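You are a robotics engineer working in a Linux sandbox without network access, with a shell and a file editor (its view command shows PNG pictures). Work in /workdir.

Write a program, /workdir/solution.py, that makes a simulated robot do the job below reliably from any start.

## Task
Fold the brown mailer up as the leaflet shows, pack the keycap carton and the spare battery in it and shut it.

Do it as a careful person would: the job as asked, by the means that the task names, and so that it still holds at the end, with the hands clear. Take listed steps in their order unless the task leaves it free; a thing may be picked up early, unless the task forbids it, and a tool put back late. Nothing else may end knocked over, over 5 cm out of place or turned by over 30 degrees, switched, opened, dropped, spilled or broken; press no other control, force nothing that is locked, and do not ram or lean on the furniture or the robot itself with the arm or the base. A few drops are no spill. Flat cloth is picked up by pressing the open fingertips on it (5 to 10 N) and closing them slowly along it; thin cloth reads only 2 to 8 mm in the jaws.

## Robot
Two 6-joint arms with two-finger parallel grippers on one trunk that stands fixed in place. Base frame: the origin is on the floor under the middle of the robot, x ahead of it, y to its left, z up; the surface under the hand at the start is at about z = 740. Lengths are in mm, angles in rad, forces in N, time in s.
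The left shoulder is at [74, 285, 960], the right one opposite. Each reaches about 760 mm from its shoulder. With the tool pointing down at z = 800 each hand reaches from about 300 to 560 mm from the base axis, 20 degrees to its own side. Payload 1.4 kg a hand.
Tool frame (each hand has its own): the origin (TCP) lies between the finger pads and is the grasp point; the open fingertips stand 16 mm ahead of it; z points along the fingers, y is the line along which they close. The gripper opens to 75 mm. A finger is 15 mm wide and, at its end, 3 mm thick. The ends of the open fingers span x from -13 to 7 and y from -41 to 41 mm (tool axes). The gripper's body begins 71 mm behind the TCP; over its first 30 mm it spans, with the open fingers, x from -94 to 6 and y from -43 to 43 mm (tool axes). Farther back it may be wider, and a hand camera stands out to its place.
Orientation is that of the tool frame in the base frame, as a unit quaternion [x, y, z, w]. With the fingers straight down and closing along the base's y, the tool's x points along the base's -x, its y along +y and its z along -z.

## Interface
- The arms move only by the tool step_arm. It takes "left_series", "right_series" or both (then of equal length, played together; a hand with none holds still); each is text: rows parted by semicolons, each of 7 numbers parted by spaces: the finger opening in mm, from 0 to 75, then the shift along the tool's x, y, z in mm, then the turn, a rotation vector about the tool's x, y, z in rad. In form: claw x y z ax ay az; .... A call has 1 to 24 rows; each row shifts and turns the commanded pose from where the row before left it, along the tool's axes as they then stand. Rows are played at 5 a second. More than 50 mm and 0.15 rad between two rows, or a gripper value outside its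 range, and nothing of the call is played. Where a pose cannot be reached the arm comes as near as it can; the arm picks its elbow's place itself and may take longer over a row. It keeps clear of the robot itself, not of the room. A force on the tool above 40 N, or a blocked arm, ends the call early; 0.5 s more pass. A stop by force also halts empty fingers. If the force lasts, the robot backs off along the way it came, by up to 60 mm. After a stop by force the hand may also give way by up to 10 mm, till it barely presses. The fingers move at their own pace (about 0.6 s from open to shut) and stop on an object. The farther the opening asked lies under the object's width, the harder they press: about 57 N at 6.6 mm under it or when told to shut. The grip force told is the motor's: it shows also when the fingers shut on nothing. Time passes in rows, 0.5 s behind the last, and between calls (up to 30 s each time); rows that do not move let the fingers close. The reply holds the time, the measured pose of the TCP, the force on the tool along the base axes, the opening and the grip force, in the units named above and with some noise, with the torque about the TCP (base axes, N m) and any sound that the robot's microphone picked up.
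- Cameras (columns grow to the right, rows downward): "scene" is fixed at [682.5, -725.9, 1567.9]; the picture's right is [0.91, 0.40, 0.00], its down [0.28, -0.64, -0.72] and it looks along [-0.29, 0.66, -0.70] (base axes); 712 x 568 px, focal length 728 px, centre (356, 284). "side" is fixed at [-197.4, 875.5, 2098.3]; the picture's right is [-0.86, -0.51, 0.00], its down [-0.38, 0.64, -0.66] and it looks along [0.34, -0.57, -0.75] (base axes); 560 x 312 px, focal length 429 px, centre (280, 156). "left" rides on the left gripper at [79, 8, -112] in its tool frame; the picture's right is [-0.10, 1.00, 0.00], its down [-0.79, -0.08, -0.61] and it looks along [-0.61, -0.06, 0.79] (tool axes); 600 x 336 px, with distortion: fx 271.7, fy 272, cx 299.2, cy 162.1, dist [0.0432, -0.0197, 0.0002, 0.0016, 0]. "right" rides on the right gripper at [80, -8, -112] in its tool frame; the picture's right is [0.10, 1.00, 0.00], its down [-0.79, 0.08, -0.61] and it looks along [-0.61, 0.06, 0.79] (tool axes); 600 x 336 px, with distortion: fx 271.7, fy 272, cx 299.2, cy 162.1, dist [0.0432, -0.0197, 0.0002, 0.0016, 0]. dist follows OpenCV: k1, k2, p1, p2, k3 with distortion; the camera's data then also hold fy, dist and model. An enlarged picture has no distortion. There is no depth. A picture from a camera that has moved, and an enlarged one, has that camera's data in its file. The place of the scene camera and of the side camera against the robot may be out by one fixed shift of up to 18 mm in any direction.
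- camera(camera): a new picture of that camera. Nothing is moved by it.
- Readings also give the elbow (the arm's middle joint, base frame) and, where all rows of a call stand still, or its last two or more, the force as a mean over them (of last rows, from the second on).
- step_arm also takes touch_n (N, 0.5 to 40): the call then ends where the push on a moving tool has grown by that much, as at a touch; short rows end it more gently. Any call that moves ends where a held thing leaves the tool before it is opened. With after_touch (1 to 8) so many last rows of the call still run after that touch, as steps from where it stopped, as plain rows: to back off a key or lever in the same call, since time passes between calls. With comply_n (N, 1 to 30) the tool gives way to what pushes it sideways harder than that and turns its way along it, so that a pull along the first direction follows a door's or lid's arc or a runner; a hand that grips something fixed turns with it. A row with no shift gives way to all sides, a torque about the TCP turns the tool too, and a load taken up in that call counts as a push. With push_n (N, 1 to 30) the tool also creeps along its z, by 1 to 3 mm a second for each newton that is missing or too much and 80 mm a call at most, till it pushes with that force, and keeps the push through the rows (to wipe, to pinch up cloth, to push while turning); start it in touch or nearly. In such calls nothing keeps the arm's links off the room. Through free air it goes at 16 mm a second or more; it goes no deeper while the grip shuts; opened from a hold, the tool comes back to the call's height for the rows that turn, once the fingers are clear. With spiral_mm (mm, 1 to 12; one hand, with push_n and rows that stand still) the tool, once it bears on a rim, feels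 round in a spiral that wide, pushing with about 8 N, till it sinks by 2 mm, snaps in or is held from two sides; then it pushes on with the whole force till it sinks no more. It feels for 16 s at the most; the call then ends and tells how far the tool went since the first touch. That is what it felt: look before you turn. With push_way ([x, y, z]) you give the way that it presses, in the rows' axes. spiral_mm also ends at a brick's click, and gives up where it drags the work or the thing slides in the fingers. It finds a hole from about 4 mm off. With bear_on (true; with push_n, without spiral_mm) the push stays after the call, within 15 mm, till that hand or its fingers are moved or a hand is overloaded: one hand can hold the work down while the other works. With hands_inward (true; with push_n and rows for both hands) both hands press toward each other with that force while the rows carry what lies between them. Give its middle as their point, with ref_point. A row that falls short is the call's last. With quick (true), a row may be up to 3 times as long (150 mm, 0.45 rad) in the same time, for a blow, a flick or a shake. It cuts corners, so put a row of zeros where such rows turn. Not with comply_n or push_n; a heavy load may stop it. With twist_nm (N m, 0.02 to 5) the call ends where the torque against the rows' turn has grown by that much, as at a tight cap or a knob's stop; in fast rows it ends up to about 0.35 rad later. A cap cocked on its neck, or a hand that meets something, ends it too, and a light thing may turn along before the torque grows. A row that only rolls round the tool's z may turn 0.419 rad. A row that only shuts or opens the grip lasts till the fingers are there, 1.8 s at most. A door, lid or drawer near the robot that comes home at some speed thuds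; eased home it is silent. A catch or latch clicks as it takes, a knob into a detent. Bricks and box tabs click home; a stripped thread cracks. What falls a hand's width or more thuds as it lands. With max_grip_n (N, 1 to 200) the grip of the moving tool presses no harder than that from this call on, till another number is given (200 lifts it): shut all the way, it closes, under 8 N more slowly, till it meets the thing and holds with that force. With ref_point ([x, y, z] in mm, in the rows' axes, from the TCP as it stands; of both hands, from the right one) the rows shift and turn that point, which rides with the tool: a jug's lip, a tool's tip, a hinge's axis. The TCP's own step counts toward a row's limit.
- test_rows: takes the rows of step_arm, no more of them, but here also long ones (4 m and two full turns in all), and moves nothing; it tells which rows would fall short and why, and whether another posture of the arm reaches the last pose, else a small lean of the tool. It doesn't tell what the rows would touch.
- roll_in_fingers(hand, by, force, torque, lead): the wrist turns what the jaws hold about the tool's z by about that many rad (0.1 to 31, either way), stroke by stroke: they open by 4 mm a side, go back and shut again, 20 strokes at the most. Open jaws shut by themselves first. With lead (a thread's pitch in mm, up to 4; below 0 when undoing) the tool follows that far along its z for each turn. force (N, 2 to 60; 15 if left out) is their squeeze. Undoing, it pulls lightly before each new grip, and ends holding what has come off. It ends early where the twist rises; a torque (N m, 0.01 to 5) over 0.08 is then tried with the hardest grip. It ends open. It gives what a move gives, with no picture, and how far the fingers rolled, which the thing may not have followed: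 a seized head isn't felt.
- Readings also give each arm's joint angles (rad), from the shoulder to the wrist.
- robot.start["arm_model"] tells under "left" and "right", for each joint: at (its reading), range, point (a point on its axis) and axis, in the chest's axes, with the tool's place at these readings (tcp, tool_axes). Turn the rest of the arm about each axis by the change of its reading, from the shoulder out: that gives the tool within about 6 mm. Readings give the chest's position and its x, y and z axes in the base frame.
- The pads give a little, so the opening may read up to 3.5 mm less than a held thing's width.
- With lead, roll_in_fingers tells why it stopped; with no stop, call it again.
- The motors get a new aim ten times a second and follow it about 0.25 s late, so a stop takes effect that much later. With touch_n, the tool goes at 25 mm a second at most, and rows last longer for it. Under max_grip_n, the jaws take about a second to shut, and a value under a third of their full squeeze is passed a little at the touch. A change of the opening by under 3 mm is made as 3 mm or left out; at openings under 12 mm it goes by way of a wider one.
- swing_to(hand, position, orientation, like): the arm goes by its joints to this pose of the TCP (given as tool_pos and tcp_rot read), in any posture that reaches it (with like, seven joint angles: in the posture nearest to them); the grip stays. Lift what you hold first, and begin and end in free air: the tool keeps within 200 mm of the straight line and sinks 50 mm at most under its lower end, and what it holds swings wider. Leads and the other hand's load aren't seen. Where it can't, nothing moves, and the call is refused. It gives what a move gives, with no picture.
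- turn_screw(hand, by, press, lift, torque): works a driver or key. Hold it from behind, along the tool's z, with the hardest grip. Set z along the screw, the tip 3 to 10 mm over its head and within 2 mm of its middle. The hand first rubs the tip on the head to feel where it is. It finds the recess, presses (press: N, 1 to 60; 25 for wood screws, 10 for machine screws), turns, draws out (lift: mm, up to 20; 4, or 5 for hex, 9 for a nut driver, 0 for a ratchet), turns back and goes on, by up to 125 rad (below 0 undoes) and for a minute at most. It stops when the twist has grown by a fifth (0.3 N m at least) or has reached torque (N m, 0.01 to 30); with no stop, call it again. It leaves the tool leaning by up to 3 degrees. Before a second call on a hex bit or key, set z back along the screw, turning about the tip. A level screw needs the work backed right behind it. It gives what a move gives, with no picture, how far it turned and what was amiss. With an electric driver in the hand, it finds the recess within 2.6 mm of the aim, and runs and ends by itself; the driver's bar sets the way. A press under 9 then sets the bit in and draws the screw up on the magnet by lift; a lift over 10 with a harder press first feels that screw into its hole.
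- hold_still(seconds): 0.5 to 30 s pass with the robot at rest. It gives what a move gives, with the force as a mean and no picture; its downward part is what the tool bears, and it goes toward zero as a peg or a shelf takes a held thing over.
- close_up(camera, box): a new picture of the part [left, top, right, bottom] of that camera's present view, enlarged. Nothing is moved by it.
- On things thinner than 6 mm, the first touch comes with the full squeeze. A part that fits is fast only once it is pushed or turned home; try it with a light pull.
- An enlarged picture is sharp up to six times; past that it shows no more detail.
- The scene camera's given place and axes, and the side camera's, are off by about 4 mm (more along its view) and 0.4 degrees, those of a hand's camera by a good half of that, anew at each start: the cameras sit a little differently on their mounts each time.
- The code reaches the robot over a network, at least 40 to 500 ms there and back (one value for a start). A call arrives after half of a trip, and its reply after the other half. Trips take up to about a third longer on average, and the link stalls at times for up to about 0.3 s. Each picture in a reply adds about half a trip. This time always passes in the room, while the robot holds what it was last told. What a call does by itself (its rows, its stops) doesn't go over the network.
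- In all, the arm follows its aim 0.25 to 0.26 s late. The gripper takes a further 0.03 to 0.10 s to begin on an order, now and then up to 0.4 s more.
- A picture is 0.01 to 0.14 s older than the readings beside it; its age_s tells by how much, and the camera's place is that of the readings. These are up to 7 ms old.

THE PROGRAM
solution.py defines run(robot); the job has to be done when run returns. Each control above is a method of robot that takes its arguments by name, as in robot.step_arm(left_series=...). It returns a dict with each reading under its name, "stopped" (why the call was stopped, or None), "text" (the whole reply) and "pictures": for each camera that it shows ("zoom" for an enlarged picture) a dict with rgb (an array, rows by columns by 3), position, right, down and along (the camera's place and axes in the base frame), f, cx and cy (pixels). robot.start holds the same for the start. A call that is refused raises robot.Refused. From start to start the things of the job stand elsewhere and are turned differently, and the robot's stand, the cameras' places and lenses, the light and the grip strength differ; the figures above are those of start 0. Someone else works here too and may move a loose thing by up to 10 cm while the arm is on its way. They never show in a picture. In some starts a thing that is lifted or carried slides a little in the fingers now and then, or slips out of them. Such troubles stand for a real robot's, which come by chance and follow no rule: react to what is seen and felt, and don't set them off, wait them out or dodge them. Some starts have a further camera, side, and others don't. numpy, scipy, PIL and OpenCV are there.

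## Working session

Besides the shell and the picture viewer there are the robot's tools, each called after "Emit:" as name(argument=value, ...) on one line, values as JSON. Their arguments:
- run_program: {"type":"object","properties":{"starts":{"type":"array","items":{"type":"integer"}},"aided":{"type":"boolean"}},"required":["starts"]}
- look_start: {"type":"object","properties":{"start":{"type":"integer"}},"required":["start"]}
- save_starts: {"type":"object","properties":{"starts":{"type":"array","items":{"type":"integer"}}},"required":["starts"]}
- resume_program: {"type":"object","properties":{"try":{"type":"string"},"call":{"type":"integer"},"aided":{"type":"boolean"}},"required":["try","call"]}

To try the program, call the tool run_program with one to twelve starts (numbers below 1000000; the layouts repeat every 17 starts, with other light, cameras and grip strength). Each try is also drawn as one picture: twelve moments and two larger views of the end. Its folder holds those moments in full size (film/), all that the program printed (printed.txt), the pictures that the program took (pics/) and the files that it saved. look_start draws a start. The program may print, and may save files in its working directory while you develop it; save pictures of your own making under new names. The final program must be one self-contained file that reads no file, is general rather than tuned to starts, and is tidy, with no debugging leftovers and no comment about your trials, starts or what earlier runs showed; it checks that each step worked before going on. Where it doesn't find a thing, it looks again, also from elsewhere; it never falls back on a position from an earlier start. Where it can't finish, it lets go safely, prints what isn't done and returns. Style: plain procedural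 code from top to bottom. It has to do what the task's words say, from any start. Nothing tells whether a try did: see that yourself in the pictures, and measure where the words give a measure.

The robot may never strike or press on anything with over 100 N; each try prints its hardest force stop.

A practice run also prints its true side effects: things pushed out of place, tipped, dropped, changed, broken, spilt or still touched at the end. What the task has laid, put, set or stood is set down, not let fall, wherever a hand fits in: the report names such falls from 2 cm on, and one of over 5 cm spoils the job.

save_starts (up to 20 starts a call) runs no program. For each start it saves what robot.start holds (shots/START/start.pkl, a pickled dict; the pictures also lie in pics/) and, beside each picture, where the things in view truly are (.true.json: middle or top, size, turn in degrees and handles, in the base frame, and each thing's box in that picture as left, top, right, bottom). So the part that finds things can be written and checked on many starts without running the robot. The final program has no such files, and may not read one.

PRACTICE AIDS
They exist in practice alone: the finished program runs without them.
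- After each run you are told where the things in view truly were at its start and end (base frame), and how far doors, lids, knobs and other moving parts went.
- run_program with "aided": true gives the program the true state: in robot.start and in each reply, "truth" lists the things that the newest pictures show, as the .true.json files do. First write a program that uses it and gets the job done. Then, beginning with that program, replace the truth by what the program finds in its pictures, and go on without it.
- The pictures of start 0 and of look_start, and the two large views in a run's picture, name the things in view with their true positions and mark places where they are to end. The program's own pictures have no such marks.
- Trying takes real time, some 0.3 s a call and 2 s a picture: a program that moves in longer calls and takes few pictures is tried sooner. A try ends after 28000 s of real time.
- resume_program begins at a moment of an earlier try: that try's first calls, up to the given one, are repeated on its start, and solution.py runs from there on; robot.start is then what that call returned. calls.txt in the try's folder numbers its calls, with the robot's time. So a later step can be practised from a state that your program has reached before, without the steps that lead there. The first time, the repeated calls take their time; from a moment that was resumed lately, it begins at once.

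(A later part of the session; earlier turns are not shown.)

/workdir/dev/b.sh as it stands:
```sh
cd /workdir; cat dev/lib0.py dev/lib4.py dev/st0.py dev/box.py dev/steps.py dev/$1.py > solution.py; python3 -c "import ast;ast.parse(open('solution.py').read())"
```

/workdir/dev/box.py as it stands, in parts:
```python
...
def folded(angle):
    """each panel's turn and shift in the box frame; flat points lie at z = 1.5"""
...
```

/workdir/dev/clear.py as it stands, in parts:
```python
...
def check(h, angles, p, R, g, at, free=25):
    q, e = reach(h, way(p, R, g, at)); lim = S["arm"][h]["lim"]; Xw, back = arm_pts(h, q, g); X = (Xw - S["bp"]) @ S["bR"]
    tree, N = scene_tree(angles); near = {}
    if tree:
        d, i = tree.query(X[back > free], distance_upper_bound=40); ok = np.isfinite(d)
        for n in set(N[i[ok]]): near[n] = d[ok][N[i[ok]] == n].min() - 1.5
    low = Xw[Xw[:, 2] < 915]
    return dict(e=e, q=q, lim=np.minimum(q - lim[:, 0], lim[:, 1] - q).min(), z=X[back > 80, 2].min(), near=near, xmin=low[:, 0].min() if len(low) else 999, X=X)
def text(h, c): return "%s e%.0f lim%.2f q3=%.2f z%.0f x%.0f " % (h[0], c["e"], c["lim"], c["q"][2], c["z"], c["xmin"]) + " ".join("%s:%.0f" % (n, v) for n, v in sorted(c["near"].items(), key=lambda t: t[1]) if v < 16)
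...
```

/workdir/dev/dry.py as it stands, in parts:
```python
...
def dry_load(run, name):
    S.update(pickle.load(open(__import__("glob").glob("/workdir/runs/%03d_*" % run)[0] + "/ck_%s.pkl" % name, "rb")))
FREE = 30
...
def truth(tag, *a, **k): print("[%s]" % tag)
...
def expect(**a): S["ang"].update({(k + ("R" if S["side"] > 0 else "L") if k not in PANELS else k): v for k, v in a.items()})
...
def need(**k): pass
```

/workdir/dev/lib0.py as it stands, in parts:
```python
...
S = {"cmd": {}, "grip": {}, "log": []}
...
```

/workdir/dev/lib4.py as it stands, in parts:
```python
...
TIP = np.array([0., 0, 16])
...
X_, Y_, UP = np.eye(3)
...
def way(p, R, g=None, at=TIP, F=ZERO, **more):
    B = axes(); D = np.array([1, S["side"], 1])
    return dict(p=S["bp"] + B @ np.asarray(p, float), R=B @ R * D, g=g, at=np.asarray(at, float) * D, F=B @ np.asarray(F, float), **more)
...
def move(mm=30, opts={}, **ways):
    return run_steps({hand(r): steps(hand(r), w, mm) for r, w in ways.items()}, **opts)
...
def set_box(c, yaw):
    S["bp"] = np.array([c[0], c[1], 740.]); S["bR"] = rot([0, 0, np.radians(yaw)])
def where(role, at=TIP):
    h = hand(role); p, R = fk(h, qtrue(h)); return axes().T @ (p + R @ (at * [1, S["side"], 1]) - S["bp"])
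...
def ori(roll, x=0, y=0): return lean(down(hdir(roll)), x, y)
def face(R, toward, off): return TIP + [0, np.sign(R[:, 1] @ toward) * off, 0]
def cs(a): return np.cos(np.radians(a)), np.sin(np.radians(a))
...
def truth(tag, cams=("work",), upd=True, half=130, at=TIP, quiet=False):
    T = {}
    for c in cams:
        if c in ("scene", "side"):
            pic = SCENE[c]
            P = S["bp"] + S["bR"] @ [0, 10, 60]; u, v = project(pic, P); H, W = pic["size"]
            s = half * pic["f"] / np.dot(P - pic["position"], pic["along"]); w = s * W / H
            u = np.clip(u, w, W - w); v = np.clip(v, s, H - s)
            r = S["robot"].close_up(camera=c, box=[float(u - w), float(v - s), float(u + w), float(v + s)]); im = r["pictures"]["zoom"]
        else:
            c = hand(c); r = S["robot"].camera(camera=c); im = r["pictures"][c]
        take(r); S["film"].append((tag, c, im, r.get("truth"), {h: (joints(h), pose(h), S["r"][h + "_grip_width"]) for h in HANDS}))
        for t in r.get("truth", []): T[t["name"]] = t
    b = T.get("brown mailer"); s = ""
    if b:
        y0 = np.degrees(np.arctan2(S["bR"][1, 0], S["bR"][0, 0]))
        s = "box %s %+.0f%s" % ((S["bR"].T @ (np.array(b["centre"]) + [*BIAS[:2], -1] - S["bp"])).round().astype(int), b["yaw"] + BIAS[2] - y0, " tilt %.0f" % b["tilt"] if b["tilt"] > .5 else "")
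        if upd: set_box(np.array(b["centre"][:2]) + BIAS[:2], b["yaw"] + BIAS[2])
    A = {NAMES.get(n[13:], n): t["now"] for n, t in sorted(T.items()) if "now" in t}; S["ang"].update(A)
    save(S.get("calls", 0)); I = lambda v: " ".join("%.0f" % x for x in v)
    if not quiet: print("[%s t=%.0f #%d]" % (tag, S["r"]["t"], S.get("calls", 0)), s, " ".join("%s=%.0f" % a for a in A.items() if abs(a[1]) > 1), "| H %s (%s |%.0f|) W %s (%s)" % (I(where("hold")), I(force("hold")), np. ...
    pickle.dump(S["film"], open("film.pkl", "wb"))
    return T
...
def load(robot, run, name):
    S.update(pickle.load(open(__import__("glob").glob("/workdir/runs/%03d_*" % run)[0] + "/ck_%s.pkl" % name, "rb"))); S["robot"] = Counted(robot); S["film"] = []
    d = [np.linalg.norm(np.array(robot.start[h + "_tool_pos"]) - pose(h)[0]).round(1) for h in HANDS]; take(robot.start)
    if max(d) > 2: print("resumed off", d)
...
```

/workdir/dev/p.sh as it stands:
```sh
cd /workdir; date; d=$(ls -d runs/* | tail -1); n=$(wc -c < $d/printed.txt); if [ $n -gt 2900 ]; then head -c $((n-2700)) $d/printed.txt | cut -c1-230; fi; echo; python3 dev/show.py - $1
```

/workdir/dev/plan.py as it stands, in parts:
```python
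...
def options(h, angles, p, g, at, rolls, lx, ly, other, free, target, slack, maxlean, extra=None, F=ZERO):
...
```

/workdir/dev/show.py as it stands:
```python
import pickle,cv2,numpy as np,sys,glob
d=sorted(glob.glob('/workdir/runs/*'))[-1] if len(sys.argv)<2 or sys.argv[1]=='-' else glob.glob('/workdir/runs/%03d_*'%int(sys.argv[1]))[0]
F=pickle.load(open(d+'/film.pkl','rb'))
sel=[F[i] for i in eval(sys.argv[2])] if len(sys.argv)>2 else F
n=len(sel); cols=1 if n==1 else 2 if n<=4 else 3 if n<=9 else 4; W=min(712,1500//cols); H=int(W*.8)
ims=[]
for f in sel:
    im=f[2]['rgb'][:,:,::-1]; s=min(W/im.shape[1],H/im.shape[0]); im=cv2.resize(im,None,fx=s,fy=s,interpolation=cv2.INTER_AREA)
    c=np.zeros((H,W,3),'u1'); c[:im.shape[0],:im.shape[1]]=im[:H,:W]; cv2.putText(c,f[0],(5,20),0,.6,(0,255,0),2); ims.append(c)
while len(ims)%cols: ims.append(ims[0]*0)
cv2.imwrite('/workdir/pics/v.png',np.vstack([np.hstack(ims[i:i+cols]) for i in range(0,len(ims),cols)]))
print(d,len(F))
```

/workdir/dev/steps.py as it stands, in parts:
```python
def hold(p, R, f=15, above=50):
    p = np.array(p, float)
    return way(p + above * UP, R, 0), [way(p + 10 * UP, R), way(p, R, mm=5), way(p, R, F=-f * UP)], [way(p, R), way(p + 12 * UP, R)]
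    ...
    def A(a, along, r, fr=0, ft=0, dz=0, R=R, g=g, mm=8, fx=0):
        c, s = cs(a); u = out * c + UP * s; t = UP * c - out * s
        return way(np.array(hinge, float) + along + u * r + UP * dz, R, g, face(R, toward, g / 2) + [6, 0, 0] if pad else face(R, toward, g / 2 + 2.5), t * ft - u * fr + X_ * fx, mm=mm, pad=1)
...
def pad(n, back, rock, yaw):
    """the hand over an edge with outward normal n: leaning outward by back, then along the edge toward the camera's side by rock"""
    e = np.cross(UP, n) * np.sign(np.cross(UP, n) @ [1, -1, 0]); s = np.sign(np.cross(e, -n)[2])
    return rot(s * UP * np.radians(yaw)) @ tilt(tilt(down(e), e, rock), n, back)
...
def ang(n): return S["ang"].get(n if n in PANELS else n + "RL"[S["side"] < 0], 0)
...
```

```bash
cd /workdir; cat > dev/e20.py <<'E'
PH = np.array([-42, -3, 2.]); RH = ori(180, -20, -8)
def walls_in():
    R = ori(0, 35, 5)
    def E(wall, X=100, dy=5, f=0, lid=None):
        Q, t = folded(dict(back=wall, lid=ang("lid") if lid is None else lid))["lid"]
        return way(Q @ [X, 205, 1.5] + t + [0, dy, -18], R, 0, F=-f * Y_)
    b = ang("back")
    move(work=[E(b, 190, 25), E(b, 100, 25)]); truth("behind wing", upd=False)
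    expect(back=78); move(mm=12, work=[E(b), E(78, f=.5)]); expect(back=92); move(mm=12, work=[E(92, f=1.5)]); truth("back in", upd=False)
    expect(back=82); move(mm=15, work=[E(75), E(75, 190)])
    R = ori(0, 30, -5)
    def Q(a, r, off, f=0, X=50):
        c, s = cs(a); u = UP * s - Y_ * c; t = UP * c + Y_ * s
        return way([X, -54, 1.5] + u * r + t * off, R, 0, F=t * f)
    move(work=[way([190, -20, 90], R), Q(55, 55, -8, X=140), Q(55, 50, -8)]); expect(front=90)
    move(mm=12, work=[Q(75, 48, -6, 1), Q(90, 48, -6, 3)]); truth("front in", upd=False)
    expect(front=85); move(mm=15, work=[Q(60, 50, -8), Q(55, 55, -8, X=140), way([200, -30, 80], R)]); truth("walls in", ("work", "scene"))
def flap_up():
    K = lambda f, n=4: way(PH, RH, F=[f, 0, -16], n=n)
    def P(a, fr, ft, rock, yaw, deep=0, r=127., dz=0, g=62, fz=0, back=7, **k):
        R = pad(X_, back, rock, yaw); c, s = cs(a); u = UP * s + X_ * c; t = UP * c - X_ * s
        return way([88.3, 0, dz] + u * r, R, g, face(R, X_, g / 2) + [6.5, 0, -deep], t * ft - u * fr + UP * fz, pad=1, **k)
    move(work=[P(0, 0, 0, 0, -9, r=137, dz=45), P(0, 0, 0, 0, -9, r=137, dz=6)])
    w = P(0, 0, 0, 0, -9, r=135, dz=-3, mm=4); move(work=[w]); z = where("work", w["at"])[2] - .5; print("table", z)
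    move(hold=[K(3, 6)], work=[P(0, 0, 0, 0, -9, r=133, dz=z, n=1), P(0, 3, 0, 0, -9, dz=z, fz=-1, n=3), P(0, 6, 0, 0, -9, dz=z, fz=-1.5, n=3)]); truth("touch", upd=False, at=w["at"])
    move(work=[P(0, 6, 0, 24, -9, dz=z, fz=-3, n=8)]); truth("rocked", upd=False, at=w["at"])
    move(work=[P(0, 6, 0, 24, 4, dz=z, fz=-2, n=5)]); truth("yawed", upd=False, at=w["at"])
    expect(outer=30); move(work=[P(4, 5, .8, 24, 4, 5, n=3), P(14, 4, 1.4, 24, 4, 5, n=4), P(30, 3, 1.5, 24, 4, 5, n=5)]); truth("flap 30", upd=False, at=w["at"])
    expect(outer=55); move(work=[P(55, 1.5, 1.5, 26, 0, 10, n=6)]); truth("flap 55", upd=False); need(**{"outer" + "RL"[S["side"] < 0]: (30, 99)})
    expect(outer=80); move(hold=[K(1)], work=[P(85, 0, 1.5, 26, 0, 14, r=124, back=12, n=6)]); truth("flap 85", ("work", "scene"), upd=False)
    expect(outer=60); move(work=[P(65, 0, 0, 26, 0, 14, r=126, back=12, mm=15), P(50, 0, 0, 26, 0, 0, r=150, back=12, mm=15)])
    expect(outer=45); move(work=[way([215, 0, 130], ori(-90, 25, -25), 0)]); truth("flap rest", ("work", "scene"))
def roll_in():
    K = lambda f, n=4: way(PH, RH, F=[f, 0, -16], n=n)
    def T(x, z, lx, g=0, F=(0, 0), **k):
        R = ori(-90, lx, -25); return way([x, 4, z], R, g, face(R, -X_, g / 2), [F[0], 0, F[1]], pad=1, **k)
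    def O(a, r, lx, f):
        c, s = cs(a); return T(88.3 + r * c + 4 * s, 1.5 + r * s - 4 * c, lx, 0, (-f * s, f * c))
    def I(phi, lx, g, F, r=45):
        c, s = cs(phi); return T(88.3 - 6.8 * min(1, phi / 150) - r * s + 2 * c, 62.5 + r * c + 2 * s, lx, g, F)
    a = ang("outer")
    move(work=[O(a - 22, 135, 28, 0), O(a - 14, 105, 28, 0)])
    expect(outer=88); move(mm=12, work=[O(a, 105, 28, 1), O(70, 105, 25, 1.6), O(90, 106, 22, 2)]); truth("outer 90", ("work", "scene"), upd=False)
    expect(outer=90, top=30, inner=15); move(mm=10, work=[I(20, 18, 12, (-3.3, -1.2)), I(45, 14, 45, (-2.5, -2.5))]); truth("roll 45", ("work", "scene"), upd=False)
    expect(top=55, inner=35); move(mm=10, work=[I(65, 12, 64, (-1.5, -3.2)), I(90, 12, 62, (0, -3.5))]); truth("roll 90", ("work", "scene"), upd=False)
    expect(top=70, inner=50); move(mm=8, work=[I(105, 6, 56, (-1, -3.4)), I(120, 2, 50, (-1.5, -3))]); truth("roll 120", ("work", "scene"), upd=False)
    expect(top=80, inner=70); move(mm=8, work=[I(135, 0, 42, (-2, -2.5)), I(150, 0, 32, (-2.5, -2))]); truth("roll 150", ("work", "scene"), upd=False)
    expect(top=90, inner=90); move(mm=4, opts=dict(max_grip_n=25), work=[I(165, 0, 21, (-3, -1.5)), I(180, 0, 9, (-3, -1.5)), dict(I(180, 0, 9, (-3, -1.5)), n=4)]); truth("roll 180", ("work", "scene"), upd=False)
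    move(work=[T(75, 20, 0, 22, n=4)]); truth("let go", ("work", "scene"), upd=False)
def seq():
    h0, h1, h2 = hold([-46, -3, 2], ori(180, -20, -8), 16, 90)
    move(hold=h2 + [h0, way([-170, -10, 100], ori(180, -25, -8), 0)], work=[way([190, -30, 100], ori(-90, 25, 0), 0), way([170, -10, 100], ori(0, 25, -8), 0)])
    S["side"] = 1; h0, h1, h2 = hold(PH, RH, 16, 90)
    move(hold=[h0] + h1, work=[way([200, 40, 110], ori(0, 35, 5), 0)])
    walls_in(); flap_up(); roll_in()
def main(robot):
    load(robot, 48, 135); seq()
E
cat > dev/t2.py <<'E'
import sys
exec(open('/workdir/dev/dry.py').read()); exec(open('/workdir/dev/%s.py'%sys.argv[1]).read())
dry_load(int(sys.argv[2]), sys.argv[3]); FREE=16
if len(sys.argv)>4: exec(sys.argv[4])
seq()
E
python3 dev/t2.py e20 48 135 "S['ang']['lid']=-20"
```

```text
  line 52 rows 27       r:fearR 4@0
  line 54 rows 14       l:fearL 5@10
  line 8 rows 8 r-lim0.18(j3)      
[behind wing]
  line 9 rows 5       r:wingR 1@4 r:tuck 9@0
  line 9 rows 3       r:wingR 1@2
[back in]
  line 10 rows 9       r:wingR 0@0
  line 15 rows 12  gap13@11 CMD43@11    r:front 10@11
  line 16 rows 4  gap11@0 CMD23@3    r:front 1@3
[front in]
  line 17 rows 15  gap11@0 CMD31@0    r:front 8@0
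[walls in]
  line 23 rows 16       r:wingR 6@14
  line 24 rows 3       r:wingR 8@0
table -3.4989259759811375
  line 25 rows 7       r:wingR 4@4 l:fearL 7@0 l:bearL 10@0
[touch]
  line 26 rows 8       r:wingR 1@0
[rocked]
  line 27 rows 5       
[yawed]
  line 28 rows 12       r:innerR -1@0 r:topR 0@2
[flap 30]
  line 29 rows 6       r:innerR 3@5
[flap 55]
  line 30 rows 6  gap12@5 CMD19@5    r:innerR -1@4 l:fearL 7@0 l:bearL 10@0
[flap 85]
  line 31 rows 7  gap26@0 CMD35@0    r:innerR 5@2
  line 32 rows 3       
[flap rest]
  line 42 rows 5       r:innerR 5@4
  line 43 rows 11       r:innerR -0@10
[outer 90]
  line 44 rows 4  gap37@3 CMD38@3    r:innerR 6@3
[roll 45]
  line 45 rows 4  gap14@3 CMD30@2    r:innerR 9@3
[roll 90]
  line 46 rows 4  gap3@3 CMD16@3    r:outerR 4@3 r:topR 4@3 r:innerR 9@3
[roll 120]
  line 47 rows 4  gap2@3 CMD15@2    r:outerR -1@3 r:topR -0@3 r:innerR 6@3
[roll 150]
  line 48 rows 10  gap2@2 CMD16@0    r:outerR -1@4 r:topR -1@2 r:fearR -1@6 r:innerR 0@6
[roll 180]
  line 49 rows 4  gap3@3 CMD27@0    r:fearR -1@0 r:outerR 1@0 r:topR 1@0 r:innerR 2@0
[let go]
```

```bash
cd /workdir; cat > dev/t3.py <<'E'
exec(open('/workdir/dev/plan.py').read())
dry_load(48,135); S['side']=1; set_box([378,0],-90)
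base=dict(front=85,back=82,lid=-20,fearL=95,fearR=95,bearL=95,bearR=95,outerR=90,topR=80,innerR=70)
def pair(a,b):
    d,i=cKDTree(a['X']).query(b['X']); k=d.argmin(); return "%.0f"%d[k], a['X'][i[k]].round(), b['X'][k].round()
for wl in [(-90,0,-25),(-90,5,-25),(-90,0,-10)]:
  R=ori(*wl); W=check('right',base,np.array([60,4,24.]),R,32,face(R,-X_,16)); print(wl,text('r',W))
  for p,o in [((-42,-3),(180,-20,-8)),((-42,-3),(180,-30,-8)),((-46,-3),(180,-35,0)),((-55,0),(180,-30,0)),((-42,0),(-90,-25,-20))]:
    H=check('left',base,np.array([*p,2.]),ori(*o),0,TIP,16); print('  ',p,o,pair(H,W),text('l',H))
E
time python3 dev/t3.py
```

```text
(-90, 0, -25) r e0 lim1.02 q3=2.04 z95 x226 topR:2 outerR:2 innerR:9
   (-42, -3) (180, -20, -8) ('4', array([  3.,  28., 219.]), array([  1.,  26., 216.])) l e0 lim1.08 q3=1.98 z74 x302 fearL:10 bearL:12 front:12
   (-42, -3) (180, -30, -8) ('19', array([-22.,  21., 224.]), array([ -3.,  18., 226.])) l e0 lim0.95 q3=2.10 z60 x301 fearL:0 bearL:2 front:7
   (-46, -3) (180, -35, 0) ('49', array([-16.,  -3., 119.]), array([ 33.,  -0., 118.])) l e0 lim1.02 q3=2.04 z49 x324 fearL:-0 bearL:-0
   (-55, 0) (180, -30, 0) ('48', array([-15.,  -0., 116.]), array([ 33.,  -0., 118.])) l e0 lim1.07 q3=1.99 z61 x330 fearL:-1 bearL:0
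   (-42, 0) (-90, -25, -20) ('50', array([-48.,  37., 212.]), array([  1.,  26., 216.])) l e0 lim0.90 q3=2.15 z58 x232 bearL:-1 fearL:-1 wingL:10
(-90, 5, -25) r e0 lim0.96 q3=2.10 z92 x226 outerR:4 topR:6 innerR:7
   (-42, -3) (180, -20, -8) ('7', array([ 15.,  17., 222.]), array([ 15.,  22., 227.])) l e0 lim1.08 q3=1.98 z74 x302 fearL:10 bearL:12 front:12
   (-42, -3) (180, -30, -8) ('37', array([-19.,  25., 212.]), array([ 15.,  22., 227.])) l e0 lim0.95 q3=2.10 z60 x301 fearL:0 bearL:2 front:7
   (-46, -3) (180, -35, 0) ('57', array([-16.,  -3., 119.]), array([ 41.,  -1., 120.])) l e0 lim1.02 q3=2.04 z49 x324 fearL:-0 bearL:-0
   (-55, 0) (180, -30, 0) ('55', array([-15., -24., 116.]), array([ 40., -23., 109.])) l e0 lim1.07 q3=1.99 z61 x330 fearL:-1 bearL:0
   (-42, 0) (-90, -25, -20) ('66', array([-48.,  37., 212.]), array([ 15.,  22., 227.])) l e0 lim0.90 q3=2.15 z58 x232 bearL:-1 fearL:-1 wingL:10
(-90, 0, -10) r e0 lim0.95 q3=1.75 z104 x253 outerR:2 topR:2 wingR:8 lid:9 innerR:11
   (-42, -3) (180, -20, -8) ('15', array([ 16.,  26., 198.]), array([ 28.,  31., 207.])) l e0 lim1.08 q3=1.98 z74 x302 fearL:10 bearL:12 front:12
   (-42, -3) (180, -30, -8) ('35', array([ -1., -15., 115.]), array([ 33., -17., 109.])) l e0 lim0.95 q3=2.10 z60 x301 fearL:0 bearL:2 front:7
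   (-46, -3) (180, -35, 0) ('47', array([-43.,  56., 202.]), array([ -1.,  73., 214.])) l e0 lim1.02 q3=2.04 z49 x324 fearL:-0 bearL:-0
   (-55, 0) (180, -30, 0) ('39', array([-35.,  59., 203.]), array([ -1.,  73., 214.])) l e0 lim1.07 q3=1.99 z61 x330 fearL:-1 bearL:0
   (-42, 0) (-90, -25, -20) ('57', array([-49.,  45., 202.]), array([ -1.,  73., 214.])) l e0 lim0.90 q3=2.15 z58 x232 bearL:-1 fearL:-1 wingL:10
real	0m0.607s
user	0m0.777s
sys	0m0.029s
```

```bash
cd /workdir; cat > dev/t3.py <<'E'
exec(open('/workdir/dev/plan.py').read())
dry_load(48,135); S['side']=1; set_box([378,0],-90)
base=dict(front=88,back=86,lid=-15,fearL=92,fearR=92,bearL=92,bearR=92,outerL=90,topL=90,innerL=90)
sweep=[dict(base,outerR=90,topR=t,innerR=i) for t,i in [(20,10),(40,20),(55,35),(70,50),(80,70)]]
Ws=[]
for wl,p,g in [((-90,0,-25),(60,4,24),32),((-90,12,-25),(42,4,62),62),((-90,4,-25),(44,4,42),52)]:
  R=ori(*wl); Ws.append(check('right',base,np.array(p,float),R,g,face(R,-X_,g/2)))
R=pad(X_,14,26,0); Ws.append(check('right',base,np.array([100,0,122.]),R,62,face(R,X_,31)+[6.5,0,-14]))
out=[]
for x in (-15,-25,-35,-45):
  for y in (-8,0,8):
    for o in options('left',sweep,np.array([x,y,2.]),0,TIP,[110,135,160,180,200,225,250,270],range(-40,-9,5),range(-30,11,5),Ws,10,[],0,45,F=np.array([3,0,-16.])): out.append((round(o[0],1),x,y,o[1],o[3]))
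for o in sorted(out,key=lambda o:-o[0])[:25]: print(o)
E
time python3 dev/t3.py
```

```text
(np.float64(0.4), -15, 0, (250, -30, -30), np.str_('outerL'))
(np.float64(0.4), -25, -8, (270, -25, -20), np.str_('innerL'))
(np.float64(0.3), -25, -8, (180, -40, 0), np.str_('innerL'))
(np.float64(0.3), -25, -8, (270, -20, -30), np.str_('fearL'))
(np.float64(0.3), -25, 0, (270, -25, -20), np.str_('topL'))
(np.float64(0.3), -25, 8, (180, -40, 0), np.str_('innerL'))
(np.float64(0.1), -25, 0, (180, -40, 0), np.str_('innerL'))
(np.float64(0.0), -25, 8, (180, -40, -25), np.str_('innerL'))
(np.float64(-0.6), -15, 8, (250, -30, -30), 'gap')
(np.float64(-1.3), -15, 8, (180, -40, 5), 'gap')
(np.float64(-1.5), -15, -8, (180, -40, 0), 'gap')
(np.float64(-1.5), -25, 8, (180, -35, 5), 'gap')
(np.float64(-1.7), -15, 0, (180, -40, 0), 'gap')
(np.float64(-1.7), -15, 0, (180, -40, 10), 'gap')
(np.float64(-1.7), -15, 8, (180, -40, 0), 'gap')
(np.float64(-1.7), -25, 0, (180, -35, 10), 'gap')
(np.float64(-1.8), -35, 0, (180, -30, 10), 'gap')
(np.float64(-1.9), -15, -8, (180, -40, 5), 'gap')
(np.float64(-1.9), -15, 0, (180, -40, 5), 'gap')
(np.float64(-1.9), -25, -8, (180, -35, 0), 'gap')
(np.float64(-1.9), -25, -8, (270, -20, -15), 'gap')
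(np.float64(-1.9), -25, 0, (180, -35, 5), 'gap')
(np.float64(-1.9), -25, 8, (180, -35, 0), 'gap')
(np.float64(-1.9), -35, 8, (180, -30, 5), 'gap')
(np.float64(-1.9), -45, 8, (180, -25, 5), 'gap')
real	0m38.746s
user	0m38.888s
sys	0m0.052s
```

```bash
cd /workdir; cat > dev/t3.py <<'E'
exec(open('/workdir/dev/plan.py').read())
dry_load(48,135); S['side']=1; set_box([378,0],-90)
base=dict(front=88,back=86,lid=-15,fearL=92,fearR=92,bearL=92,bearR=92,outerL=90,topL=90,innerL=90)
Hs=[(p,o,check('left',base,np.array([*p,2.]),ori(*o),0,TIP,10)) for p,o in [((-30,0),(180,-30,0)),((-25,0),(180,-35,0)),((-30,6),(180,-30,8)),((-30,12),(180,-30,-20)),((-30,25),(180,-30,-35)),((-30,-10),(180,-30,15)),((-40,0),(270,-12,-25)),((-40,10),(270,-12,-38)),((-40,-10),(270,-12,-5))]]
for p,o,H in Hs: print(p,o,text('l',H))
for wy,ly in [(4,-25),(0,-15),(10,-35),(15,-42)]:
  Ws=[]
  for lx,p,g in [(12,(42,wy,62),62),(10,(44,wy,42),52),(8,(60,wy,24),32),(2,(78,wy,17),12)]:
    R=ori(-90,lx,ly); Ws.append(check('right',base,np.array(p,float),R,g,face(R,-X_,g/2)))
  print(wy,ly,text('r',Ws[0]),'|',text('r',Ws[-1]))
  print('   ',[[round(gap(H,W)) for W in Ws] for p,o,H in Hs])
E
time python3 dev/t3.py
```

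```text
(-30, 0) (180, -30, 0) l e0 lim1.11 q3=1.93 z61 x330 topL:6 innerL:6 tuck:10
(-25, 0) (180, -35, 0) l e0 lim1.03 q3=1.98 z49 x327 topL:4 innerL:4 tuck:9
(-30, 6) (180, -30, 8) l e0 lim1.03 q3=1.74 z58 x352 wingL:-0 lid:0 tuck:0 topL:6 innerL:6
(-30, 12) (180, -30, -20) l e0 lim0.87 q3=2.19 z57 x281 front:-0 topL:5 innerL:5
(-30, 25) (180, -30, -35) l e0 lim0.75 q3=2.30 z42 x254 front:-1 topL:7 innerL:8
(-30, -10) (180, -30, 15) l e0 lim0.94 q3=1.67 z55 x345 lid:-1 tuck:-0 topL:5 innerL:5 wingL:7
(-40, 0) (270, -12, -25) l e0 lim0.95 q3=2.10 z68 x222 innerL:3 topL:3 outerL:7
(-40, 10) (270, -12, -38) l e0 lim0.80 q3=2.25 z38 x217 outerL:-0 topL:1 innerL:3 front:7
(-40, -10) (270, -12, -5) l e0 lim1.09 q3=1.78 z77 x250 wingL:-1 lid:-1 tuck:-1 topL:3 innerL:4 back:7
4 -25 r e0 lim0.93 q3=2.13 z117 x227  | r e0 lim0.96 q3=2.09 z87 x226 fearR:3 bearR:4
    [[23, 22, 35, 34], [28, 27, 40, 39], [25, 22, 35, 34], [21, 19, 29, 26], [18, 13, 26, 25], [24, 22, 35, 33], [49, 38, 30, 16], [50, 47, 44, 31], [47, 49, 52, 42]]
0 -15 r e0 lim1.09 q3=1.96 z121 x240 wingR:15 | r e0 lim1.13 q3=1.92 z94 x238 fearR:3 bearR:3 wingR:6 lid:7
    [[24, 22, 35, 23], [29, 27, 40, 35], [25, 23, 35, 33], [22, 19, 32, 32], [20, 16, 27, 25], [24, 22, 34, 32], [53, 49, 44, 31], [52, 48, 58, 47], [45, 42, 36, 26]]
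10 -35 r e0 lim0.79 q3=2.27 z100 x221  | r e0 lim0.82 q3=2.24 z63 x219 fearR:3 bearR:4
    [[21, 22, 34, 34], [26, 27, 40, 39], [24, 22, 35, 34], [19, 16, 29, 17], [15, 12, 22, 22], [23, 21, 34, 33], [44, 31, 28, 19], [49, 38, 30, 18], [50, 47, 61, 58]]
15 -42 r e0 lim0.70 q3=2.35 z83 x221  | r e0 lim0.73 q3=2.32 z46 x219 fearR:3 bearR:3 front:15
    [[20, 21, 34, 34], [25, 27, 39, 39], [23, 22, 35, 34], [16, 16, 29, 25], [12, 11, 20, 16], [22, 21, 34, 34], [41, 36, 36, 30], [47, 30, 22, 10], [48, 46, 60, 60]]
real	0m0.962s
user	0m1.075s
sys	0m0.031s
```

```bash
cd /workdir; python3 - <<'E'
s=open('dev/e20.py').read()
s=s.replace('PH = np.array([-42, -3, 2.]); RH = ori(180, -20, -8)','PH = np.array([-28, 0, 2.]); RH = ori(180, -32, -3)')
s=s.replace('[88.3, 0, dz]','[88.3, -12, dz]')
s=s.replace('I(105, 6, 56','I(105, 11, 56').replace('I(120, 2, 50','I(120, 10, 50').replace('I(135, 0, 42','I(135, 9, 42').replace('I(150, 0, 32','I(150, 8, 32').replace('I(165, 0, 21','I(165, 5, 21').replace('I(180, 0, 9','I(180, 2, 9')
s=s.replace('ori(0, 30, -5)\n','ori(0, 35, -8)\n').replace('f=0, X=50','f=0, X=60')
open('dev/e20.py','w').write(s)
E
python3 dev/t2.py e20 48 135 "S['ang']['lid']=-20"
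```

```text
  line 52 rows 27       r:fearR 4@0
  line 54 rows 14       l:fearL 2@10 l:bearL 7@10
  line 8 rows 8 r-lim0.18(j3)      
[behind wing]
  line 9 rows 5       r:wingR 1@4 r:tuck 9@0
  line 9 rows 3       r:wingR 1@2
[back in]
  line 10 rows 9       r:wingR 0@0
  line 15 rows 12  gap44@11     
  line 16 rows 4  gap37@3     r:front 1@3
[front in]
  line 17 rows 15  gap38@0     r:front 8@0
[walls in]
  line 23 rows 16       
  line 24 rows 3       r:wingR 10@0
table -3.4988516892638017
  line 25 rows 7       l:fearL 6@0 r:wingR 6@4 l:bearL 8@0
[touch]
  line 26 rows 8       r:wingR 9@0
[rocked]
  line 27 rows 5       
[yawed]
  line 28 rows 12       r:innerR -1@0 r:topR 0@2
[flap 30]
  line 29 rows 6       r:innerR 3@5
[flap 55]
  line 30 rows 6  gap26@5     r:innerR -1@4 l:fearL 6@0 l:bearL 8@0
[flap 85]
  line 31 rows 7  gap40@0     r:innerR 5@2
  line 32 rows 3       
[flap rest]
  line 42 rows 5       r:innerR 5@4
  line 43 rows 11       r:innerR -0@10
[outer 90]
  line 44 rows 4       r:innerR 6@3
[roll 45]
  line 45 rows 4  gap21@3     r:innerR 9@3
[roll 90]
  line 46 rows 4  gap20@0     r:outerR 5@3 r:topR 7@3 r:innerR 7@3
[roll 120]
  line 47 rows 4  gap26@0     r:outerR 1@3 r:innerR 4@3 r:topR 5@3
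[roll 150]
  line 48 rows 10  gap33@6     r:innerR -1@6 r:outerR -1@6 r:topR -1@6 r:fearR 0@4
[roll 180]
  line 49 rows 4  gap30@3     r:fearR -1@0 r:innerR 0@0 r:topR 1@0 r:outerR 1@0
[let go]
```

```bash
cd /workdir; sh dev/b.sh e20
```

```text
(no output)
```

Emit:
resume_program(try="048_start0", call=135, aided=true)

```text
start 0: the program ran to its end; ended at 353 s after 56 calls; force stops 0; side effects: spares box is still touched; picture: runs/050_start0/film.png
truly, at the start (base frame, mm): brown mailer middle [357.0, -96.0, 741.0], turned -88.0 degrees; keycap carton middle [335.0, -398.0, 748.0], turned -5.0 degrees; brown mailer inside top [361.0, -96.0, 743.0], turned -88.0 degrees; spare battery middle [322.0, 237.0, 749.0], turned -27.0 degrees; brown mailer left front ear middle [271.0, 10.0, 741.0], turned to -0.0 degrees (shut 90.0, open 0.0); brown mailer left outer wall middle [354.0, 23.0, 741.0], turned to -0.0 degrees (shut 90.0, open 0.0); brown mailer left wall top middle [353.0, 56.0, 741.0], turned to 0.0 degrees (shut 90.0, open 0.0); brown mailer left inner wall middle [352.0, 90.0, 741.0], turned to 0.0 degrees (shut 90.0, open 0.0); brown mailer front wall middle [273.0, -99.0, 741.0], turned to 0.0 degrees (shut 90.0, open 0.0); brown mailer left back ear middle [437.0, 15.0, 741.0], turned to 0.0 degrees (shut 90.0, open 0.0); brown mailer back wall middle [442.0, -94.0, 741.0], turned to -0.0 degrees (shut 90.0, open 0.0); brown mailer right front ear middle [277.0, -207.0, 741.0], turned to -0.0 degrees (shut 90.0, open 0.0); brown mailer left lid wing middle [522.0, 8.0, 741.0], turned to 0.0 degrees (shut 90.0, open 0.0); brown mailer right outer wall middle [360.0, -215.0, 741.0], turned to -0.0 degrees (shut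 90.0, open 0.0); brown mailer lid middle [524.0, -92.0, 741.0], turned to -0.0 degrees (shut 90.0, open 0.0); brown mailer right back ear middle [443.0, -203.0, 741.0], turned to 0.0 degrees (shut 90.0, open 0.0)
truly, at the end (base frame, mm): brown mailer middle [377.0, -4.0, 741.0], turned -89.0 degrees; keycap carton middle [335.0, -398.0, 748.0], turned -5.0 degrees; spare battery middle [322.0, 243.0, 749.0], turned -19.0 degrees; brown mailer right front ear middle [344.0, -86.0, 773.0], turned to 98.5 degrees (shut 90.0, open 0.0); brown mailer right outer wall middle [378.0, -117.0, 760.0], turned to 36.7 degrees (shut 90.0, open 0.0); brown mailer right back ear middle [412.0, -88.0, 774.0], turned to 91.3 degrees (shut 90.0, open 0.0); brown mailer right wall top middle [378.0, -144.0, 780.0], turned to 1.0 degrees (shut 90.0, open 0.0); brown mailer left front ear middle [343.0, 76.0, 773.0], turned to 101.8 degrees (shut 90.0, open 0.0); brown mailer left back ear middle [411.0, 78.0, 774.0], turned to 97.7 degrees (shut 90.0, open 0.0); brown mailer front wall middle [320.0, -5.0, 772.0], turned to 84.9 degrees (shut 90.0, open 0.0); brown mailer back wall middle [435.0, -4.0, 772.0], turned to 81.1 degrees (shut 90.0, open 0.0); brown mailer right inner wall middle [378.0, -170.0, 801.0], turned to 1.1 degrees (shut 90.0, open 0.0); brown mailer left outer wall middle [376.0, 115.0, 742.0], turned to 0.1 degrees (shut 90.0, open 0.0); brown mailer left wall top middle [375.0, 149.0, 742.0], turned to -0.2 degrees (shut 90.0, open 0.0); brown mailer right lid wing middle [464.0, -103.0, 849.0], turned to 1.3 degrees (shut 90.0, open 0.0); brown mailer lid middle [464.0, -3.0, 849.0], turned to -17.8 degrees (shut 90.0, open 0.0)
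truly, parts that move: brown mailer left front ear turns from 90 (shut) to 0 (open) degrees: -0 at the start, -6 to 170.1 on the way, 101.8 at the end; brown mailer left outer wall turns from 90 (shut) to 0 (open) degrees: -0 at the start, -0 to 0.1 on the way, 0.1 at the end; brown mailer left wall top turns from 90 (shut) to 0 (open) degrees: 0 at the start, -0.2 to 0 on the way, -0.2 at the end; brown mailer left inner wall turns from 90 (shut) to 0 (open) degrees: 0 at the start, 0 to 0.2 on the way, 0.2 at the end; brown mailer front wall turns from 90 (shut) to 0 (open) degrees: 0 at the start, 0 to 92.6 on the way, 84.9 at the end; brown mailer left back ear turns from 90 (shut) to 0 (open) degrees: 0 at the start, -11 to 163.4 on the way, 97.7 at the end; brown mailer back wall turns from 90 (shut) to 0 (open) degrees: -0 at the start, -0 to 92.5 on the way, 81.1 at the end; brown mailer right front ear turns from 90 (shut) to 0 (open) degrees: -0 at the start, -6 to 168.5 on the way, 98.5 at the end
=98 | H -30 -5 3 (1 -0 -15 |20|) W 199 -35 78 (0.8 -0.8 2.6)
table -1.8540138586756711
[touch t=321 #154] box [0 0 0] +0 back=83 front=85 bearL=98 fearL=102 lid=-18 bearR=91 fearR=98 | H -28 -5 4 (4 0 -16 |15|) W 212 -13 -1 (-5.2 0.0 -1.8)
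[rocked t=324 #156] box [ 0 -1  0] -1 back=83 front=85 bearL=98 fearL=102 lid=-18 bearR=91 fearR=98 outerR=2 | H -28 -5 4 (4 0 -16 |15|) W 211 -12 -0 (-5.3 0.5 -4.7)
[yawed t=326 #158] box [0 0 0] +0 back=83 front=85 bearL=98 fearL=102 lid=-18 bearR=91 fearR=98 outerR=2 | H -28 -5 4 (4 0 -16 |15|) W 210 -12 -1 (-5.0 0.8 -3.2)
[flap 30 t=329 #160] box [0 0 0] +0 back=83 front=85 bearL=98 fearL=102 bearR=91 fearR=98 innerR=11 wingR=1 outerR=20 topR=12 | H -27 -5 4 (4 0 -16 |16|) W 191 -11 59 (-2.1 0.0 -0.5)
[flap 55 t=331 #162] box [0 0 0] +0 back=83 front=85 bearL=98 fearL=102 bearR=91 fearR=98 innerR=10 wingR=1 outerR=46 topR=10 | H -27 -5 4 (4 0 -16 |17|) W 126 -3 103 (-1.7 0.5 -1.1)
[flap 85 t=333 #165] box [0 0 0] +0 back=83 front=85 bearL=98 fearL=102 lid=-18 bearR=91 fearR=98 innerR=6 wingR=1 outerR=79 topR=7 | H -31 -3 3 (2 -0 -17 |22|) W 67 -0 120 (-1.4 -0.3 0.6)
[flap rest t=336 #169] box [0 0 0] +0 back=83 front=85 bearL=98 fearL=102 lid=-18 bearR=91 fearR=98 innerR=1 | H -30 -4 3 (2 -0 -17 |20|) W 215 -1 128 (0.5 -0.5 1.3)
[outer 90 t=341 #173] box [0 0 0] +0 back=83 front=85 bearL=98 fearL=102 bearR=91 fearR=98 innerR=1 wingR=1 outerR=37 | H -30 -4 3 (2 -0 -17 |20|) W 83 5 111 (-0.1 0.1 -0.3)
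[roll 45 t=342 #176] box [0 0 0] +0 back=83 front=85 bearL=98 fearL=102 bearR=91 fearR=98 innerR=1 wingR=1 outerR=37 | H -30 -4 3 (2 -0 -17 |20|) W 70 -1 87 (0.1 -0.2 0.2)
[roll 90 t=344 #179] box [0 0 0] +0 back=83 front=85 bearL=98 fearL=102 bearR=91 fearR=98 innerR=1 wingR=1 outerR=37 | H -30 -4 3 (2 -0 -17 |21|) W 81 -8 46 (0.1 -0.2 0.5)
[roll 120 t=346 #182] box [0 0 0] +0 back=83 front=85 bearL=98 fearL=102 bearR=91 fearR=98 innerR=1 wingR=1 outerR=37 | H -30 -4 3 (2 -0 -17 |21|) W 67 -4 31 (0.0 -0.1 -0.1)
[roll 150 t=348 #185] box [0 0 0] +0 back=82 front=85 bearL=98 fearL=102 bearR=94 fearR=98 innerR=1 wingR=1 outerR=37 | H -30 -4 3 (2 -0 -17 |21|) W 62 -0 22 (-0.4 0.4 -0.5)
[roll 180 t=351 #188] box [0 0 0] +0 back=81 front=85 bearL=98 fearL=102 bearR=104 fearR=104 innerR=1 wingR=1 outerR=37 | H -30 -4 3 (2 -0 -17 |21|) W 66 1 19 (-0.0 0.6 -0.7)
[let go t=353 #191] box [0 0 0] +0 back=81 front=85 bearL=98 fearL=102 bearR=91 fearR=98 innerR=1 wingR=1 outerR=37 | H -30 -4 3 (2 -0 -17 |21|) W 86 3 19 (0.1 -0.1 0.3)
```

```bash
cd /workdir; python3 - <<'E'
s=open('dev/lib4.py').read()
s=s.replace('''if "now" in t}; S["ang"].update(A)''','''if "now" in t}; S["ang"].update(A); P = S.setdefault("shown", {}); A = {n: v for n, v in A.items() if abs(v - P.get(n, 0)) > 1}; P.update(A)''')
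s=s.replace('''for a in A.items() if abs(a[1]) > 1)''','''for a in A.items())''')
open('dev/lib4.py','w').write(s)
s=open('dev/e20.py').read()
s=s[:s.index('def seq():')]+'''def seq():
    S["ang"]["outerR"] = 37; roll_in()
def main(robot):
    load(robot, 50, 169); seq()
'''
open('dev/e21.py','w').write(s)
E
python3 dev/t2.py e21 50 169 | head -3; sh dev/b.sh e21
```

```text
  line 42 rows 6       r:innerR 1@5
  line 43 rows 12       r:innerR 1@11
[outer 90]
```

Emit:
resume_program(try="050_start0", call=169, aided=true)

```text
start 0: the program ran to its end; ended at 355 s after 22 calls; force stops 0; side effects: spares box is still touched; spares box right inner is still touched; picture: runs/051_start0/film.png
truly, at the start (base frame, mm): brown mailer middle [357.0, -96.0, 741.0], turned -88.0 degrees; keycap carton middle [335.0, -398.0, 748.0], turned -5.0 degrees; brown mailer inside top [361.0, -96.0, 743.0], turned -88.0 degrees; spare battery middle [322.0, 237.0, 749.0], turned -27.0 degrees; brown mailer left front ear middle [271.0, 10.0, 741.0], turned to -0.0 degrees (shut 90.0, open 0.0); brown mailer left outer wall middle [354.0, 23.0, 741.0], turned to -0.0 degrees (shut 90.0, open 0.0); brown mailer left wall top middle [353.0, 56.0, 741.0], turned to 0.0 degrees (shut 90.0, open 0.0); brown mailer left inner wall middle [352.0, 90.0, 741.0], turned to 0.0 degrees (shut 90.0, open 0.0); brown mailer front wall middle [273.0, -99.0, 741.0], turned to 0.0 degrees (shut 90.0, open 0.0); brown mailer left back ear middle [437.0, 15.0, 741.0], turned to 0.0 degrees (shut 90.0, open 0.0); brown mailer back wall middle [442.0, -94.0, 741.0], turned to -0.0 degrees (shut 90.0, open 0.0); brown mailer right front ear middle [277.0, -207.0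, 741.0], turned to -0.0 degrees (shut 90.0, open 0.0); brown mailer left lid wing middle [522.0, 8.0, 741.0], turned to 0.0 degrees (shut 90.0, open 0.0); brown mailer right outer wall middle [360.0, -215.0, 741.0], turned to -0.0 degrees (shut 90.0, open 0.0); brown mailer lid middle [524.0, -92.0, 741.0], turned to -0.0 degrees (shut 90.0, open 0.0); brown mailer right back ear middle [443.0, -203.0, 741.0], turned to 0.0 degrees (shut 90.0, open 0.0)
truly, at the end (base frame, mm): brown mailer middle [377.0, -4.0, 741.0], turned -89.0 degrees; keycap carton middle [335.0, -398.0, 748.0], turned -5.0 degrees; spare battery middle [322.0, 243.0, 749.0], turned -19.0 degrees; brown mailer right inner wall middle [377.0, -78.0, 774.0], turned to 76.3 degrees (shut 90.0, open 0.0); brown mailer right outer wall middle [378.0, -93.0, 772.0], turned to 88.9 degrees (shut 90.0, open 0.0); brown mailer right wall top middle [378.0, -90.0, 803.0], turned to 87.4 degrees (shut 90.0, open 0.0); brown mailer right front ear middle [345.0, -90.0, 772.0], turned to 89.3 degrees (shut 90.0, open 0.0); brown mailer right back ear middle [411.0, -89.0, 773.0], turned to 89.3 degrees (shut 90.0, open 0.0); brown mailer left front ear middle [343.0, 76.0, 772.0], turned to 101.8 degrees (shut 90.0, open 0.0); brown mailer left back ear middle [410.0, 78.0, 773.0], turned to 97.7 degrees (shut 90.0, open 0.0); brown mailer front wall middle [320.0, -5.0, 772.0], turned to 85.2 degrees (shut 90.0, open 0.0); brown mailer back wall middle [434.0, -4.0, 772.0], turned to 83.9 degrees (shut 90.0, open 0.0); brown mailer left outer wall middle [376.0, 115.0, 742.0], turned to 0.1 degrees (shut 90.0, open 0.0); brown mailer right lid wing middle [459.0, -103.0, 851.0], turned to 1.3 degrees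 (shut 90.0, open 0.0); brown mailer left wall top middle [375.0, 149.0, 742.0], turned to -0.2 degrees (shut 90.0, open 0.0); brown mailer lid middle [458.0, -3.0, 850.0], turned to -17.6 degrees (shut 90.0, open 0.0)
truly, parts that move: brown mailer left front ear turns from 90 (shut) to 0 (open) degrees: -0 at the start, -0 to 101.9 on the way, 101.8 at the end; brown mailer left outer wall turns from 90 (shut) to 0 (open) degrees: -0 at the start, -0 to 0.1 on the way, 0.1 at the end; brown mailer left wall top turns from 90 (shut) to 0 (open) degrees: 0 at the start, -0.2 to 0 on the way, -0.2 at the end; brown mailer left inner wall turns from 90 (shut) to 0 (open) degrees: 0 at the start, 0 to 0.2 on the way, 0.2 at the end; brown mailer front wall turns from 90 (shut) to 0 (open) degrees: 0 at the start, 0 to 92.6 on the way, 85.2 at the end; brown mailer left back ear turns from 90 (shut) to 0 (open) degrees: 0 at the start, 0 to 97.7 on the way, 97.7 at the end; brown mailer back wall turns from 90 (shut) to 0 (open) degrees: -0 at the start, -0 to 92.5 on the way, 83.9 at the end; brown mailer right front ear turns from 90 (shut) to 0 (open) degrees: -0 at the start, -0 to 109.3 on the way, 89.3 at the end
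[outer 90 t=342 #173] box [0 0 0] +0 back=83 front=85 bearL=98 fearL=102 bearR=91 fearR=98 innerR=3 wingR=1 outerR=88 topR=4 | H -30 -4 3 (2 -0 -17 |20|) W 87 4 109 (-0.7 -0.1 -0.1)
[roll 45 t=344 #176] box [0 0 0] +0 lid=-18 bearR=97 fearR=101 innerR=14 outerR=91 topR=39 | H -30 -4 3 (2 -0 -17 |20|) W 68 4 93 (-0.4 0.0 -1.6)
[roll 90 t=346 #179] box [0 0 0] +0 bearR=93 fearR=98 innerR=16 outerR=86 topR=86 | H -30 -4 3 (2 -0 -17 |20|) W 71 2 55 (0.8 -0.4 -1.9)
[roll 120 t=348 #182] box [0 0 0] +0 front=87 bearR=96 fearR=109 innerR=45 outerR=91 topR=72 | H -30 -4 3 (2 -0 -17 |21|) W 62 3 42 (-1.3 1.6 -6.0)
[roll 150 t=349 #185] box [0 0 0] +0 front=86 bearR=93 fearR=94 innerR=62 topR=89 | H -30 -4 3 (2 -0 -17 |21|) W 70 5 27 (-2.8 1.0 -4.7)
[roll 180 t=352 #188] box [0 0 0] +0 bearR=92 fearR=92 innerR=73 | H -30 -4 3 (2 -0 -17 |21|) W 75 5 23 (-1.7 1.4 -3.9)
[let go t=355 #191] box [0 0 0] +0 bearR=89 fearR=89 innerR=76 outerR=89 topR=87 | H -30 -4 3 (2 -0 -17 |20|) W 78 6 24 (1.4 0.6 -0.7)
```

```bash
cd /workdir; sh dev/p.sh "[1,3,5,7,9,11,6,8,10]"
```

```text
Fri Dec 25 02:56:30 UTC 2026

/workdir/runs/051_start0 14
```

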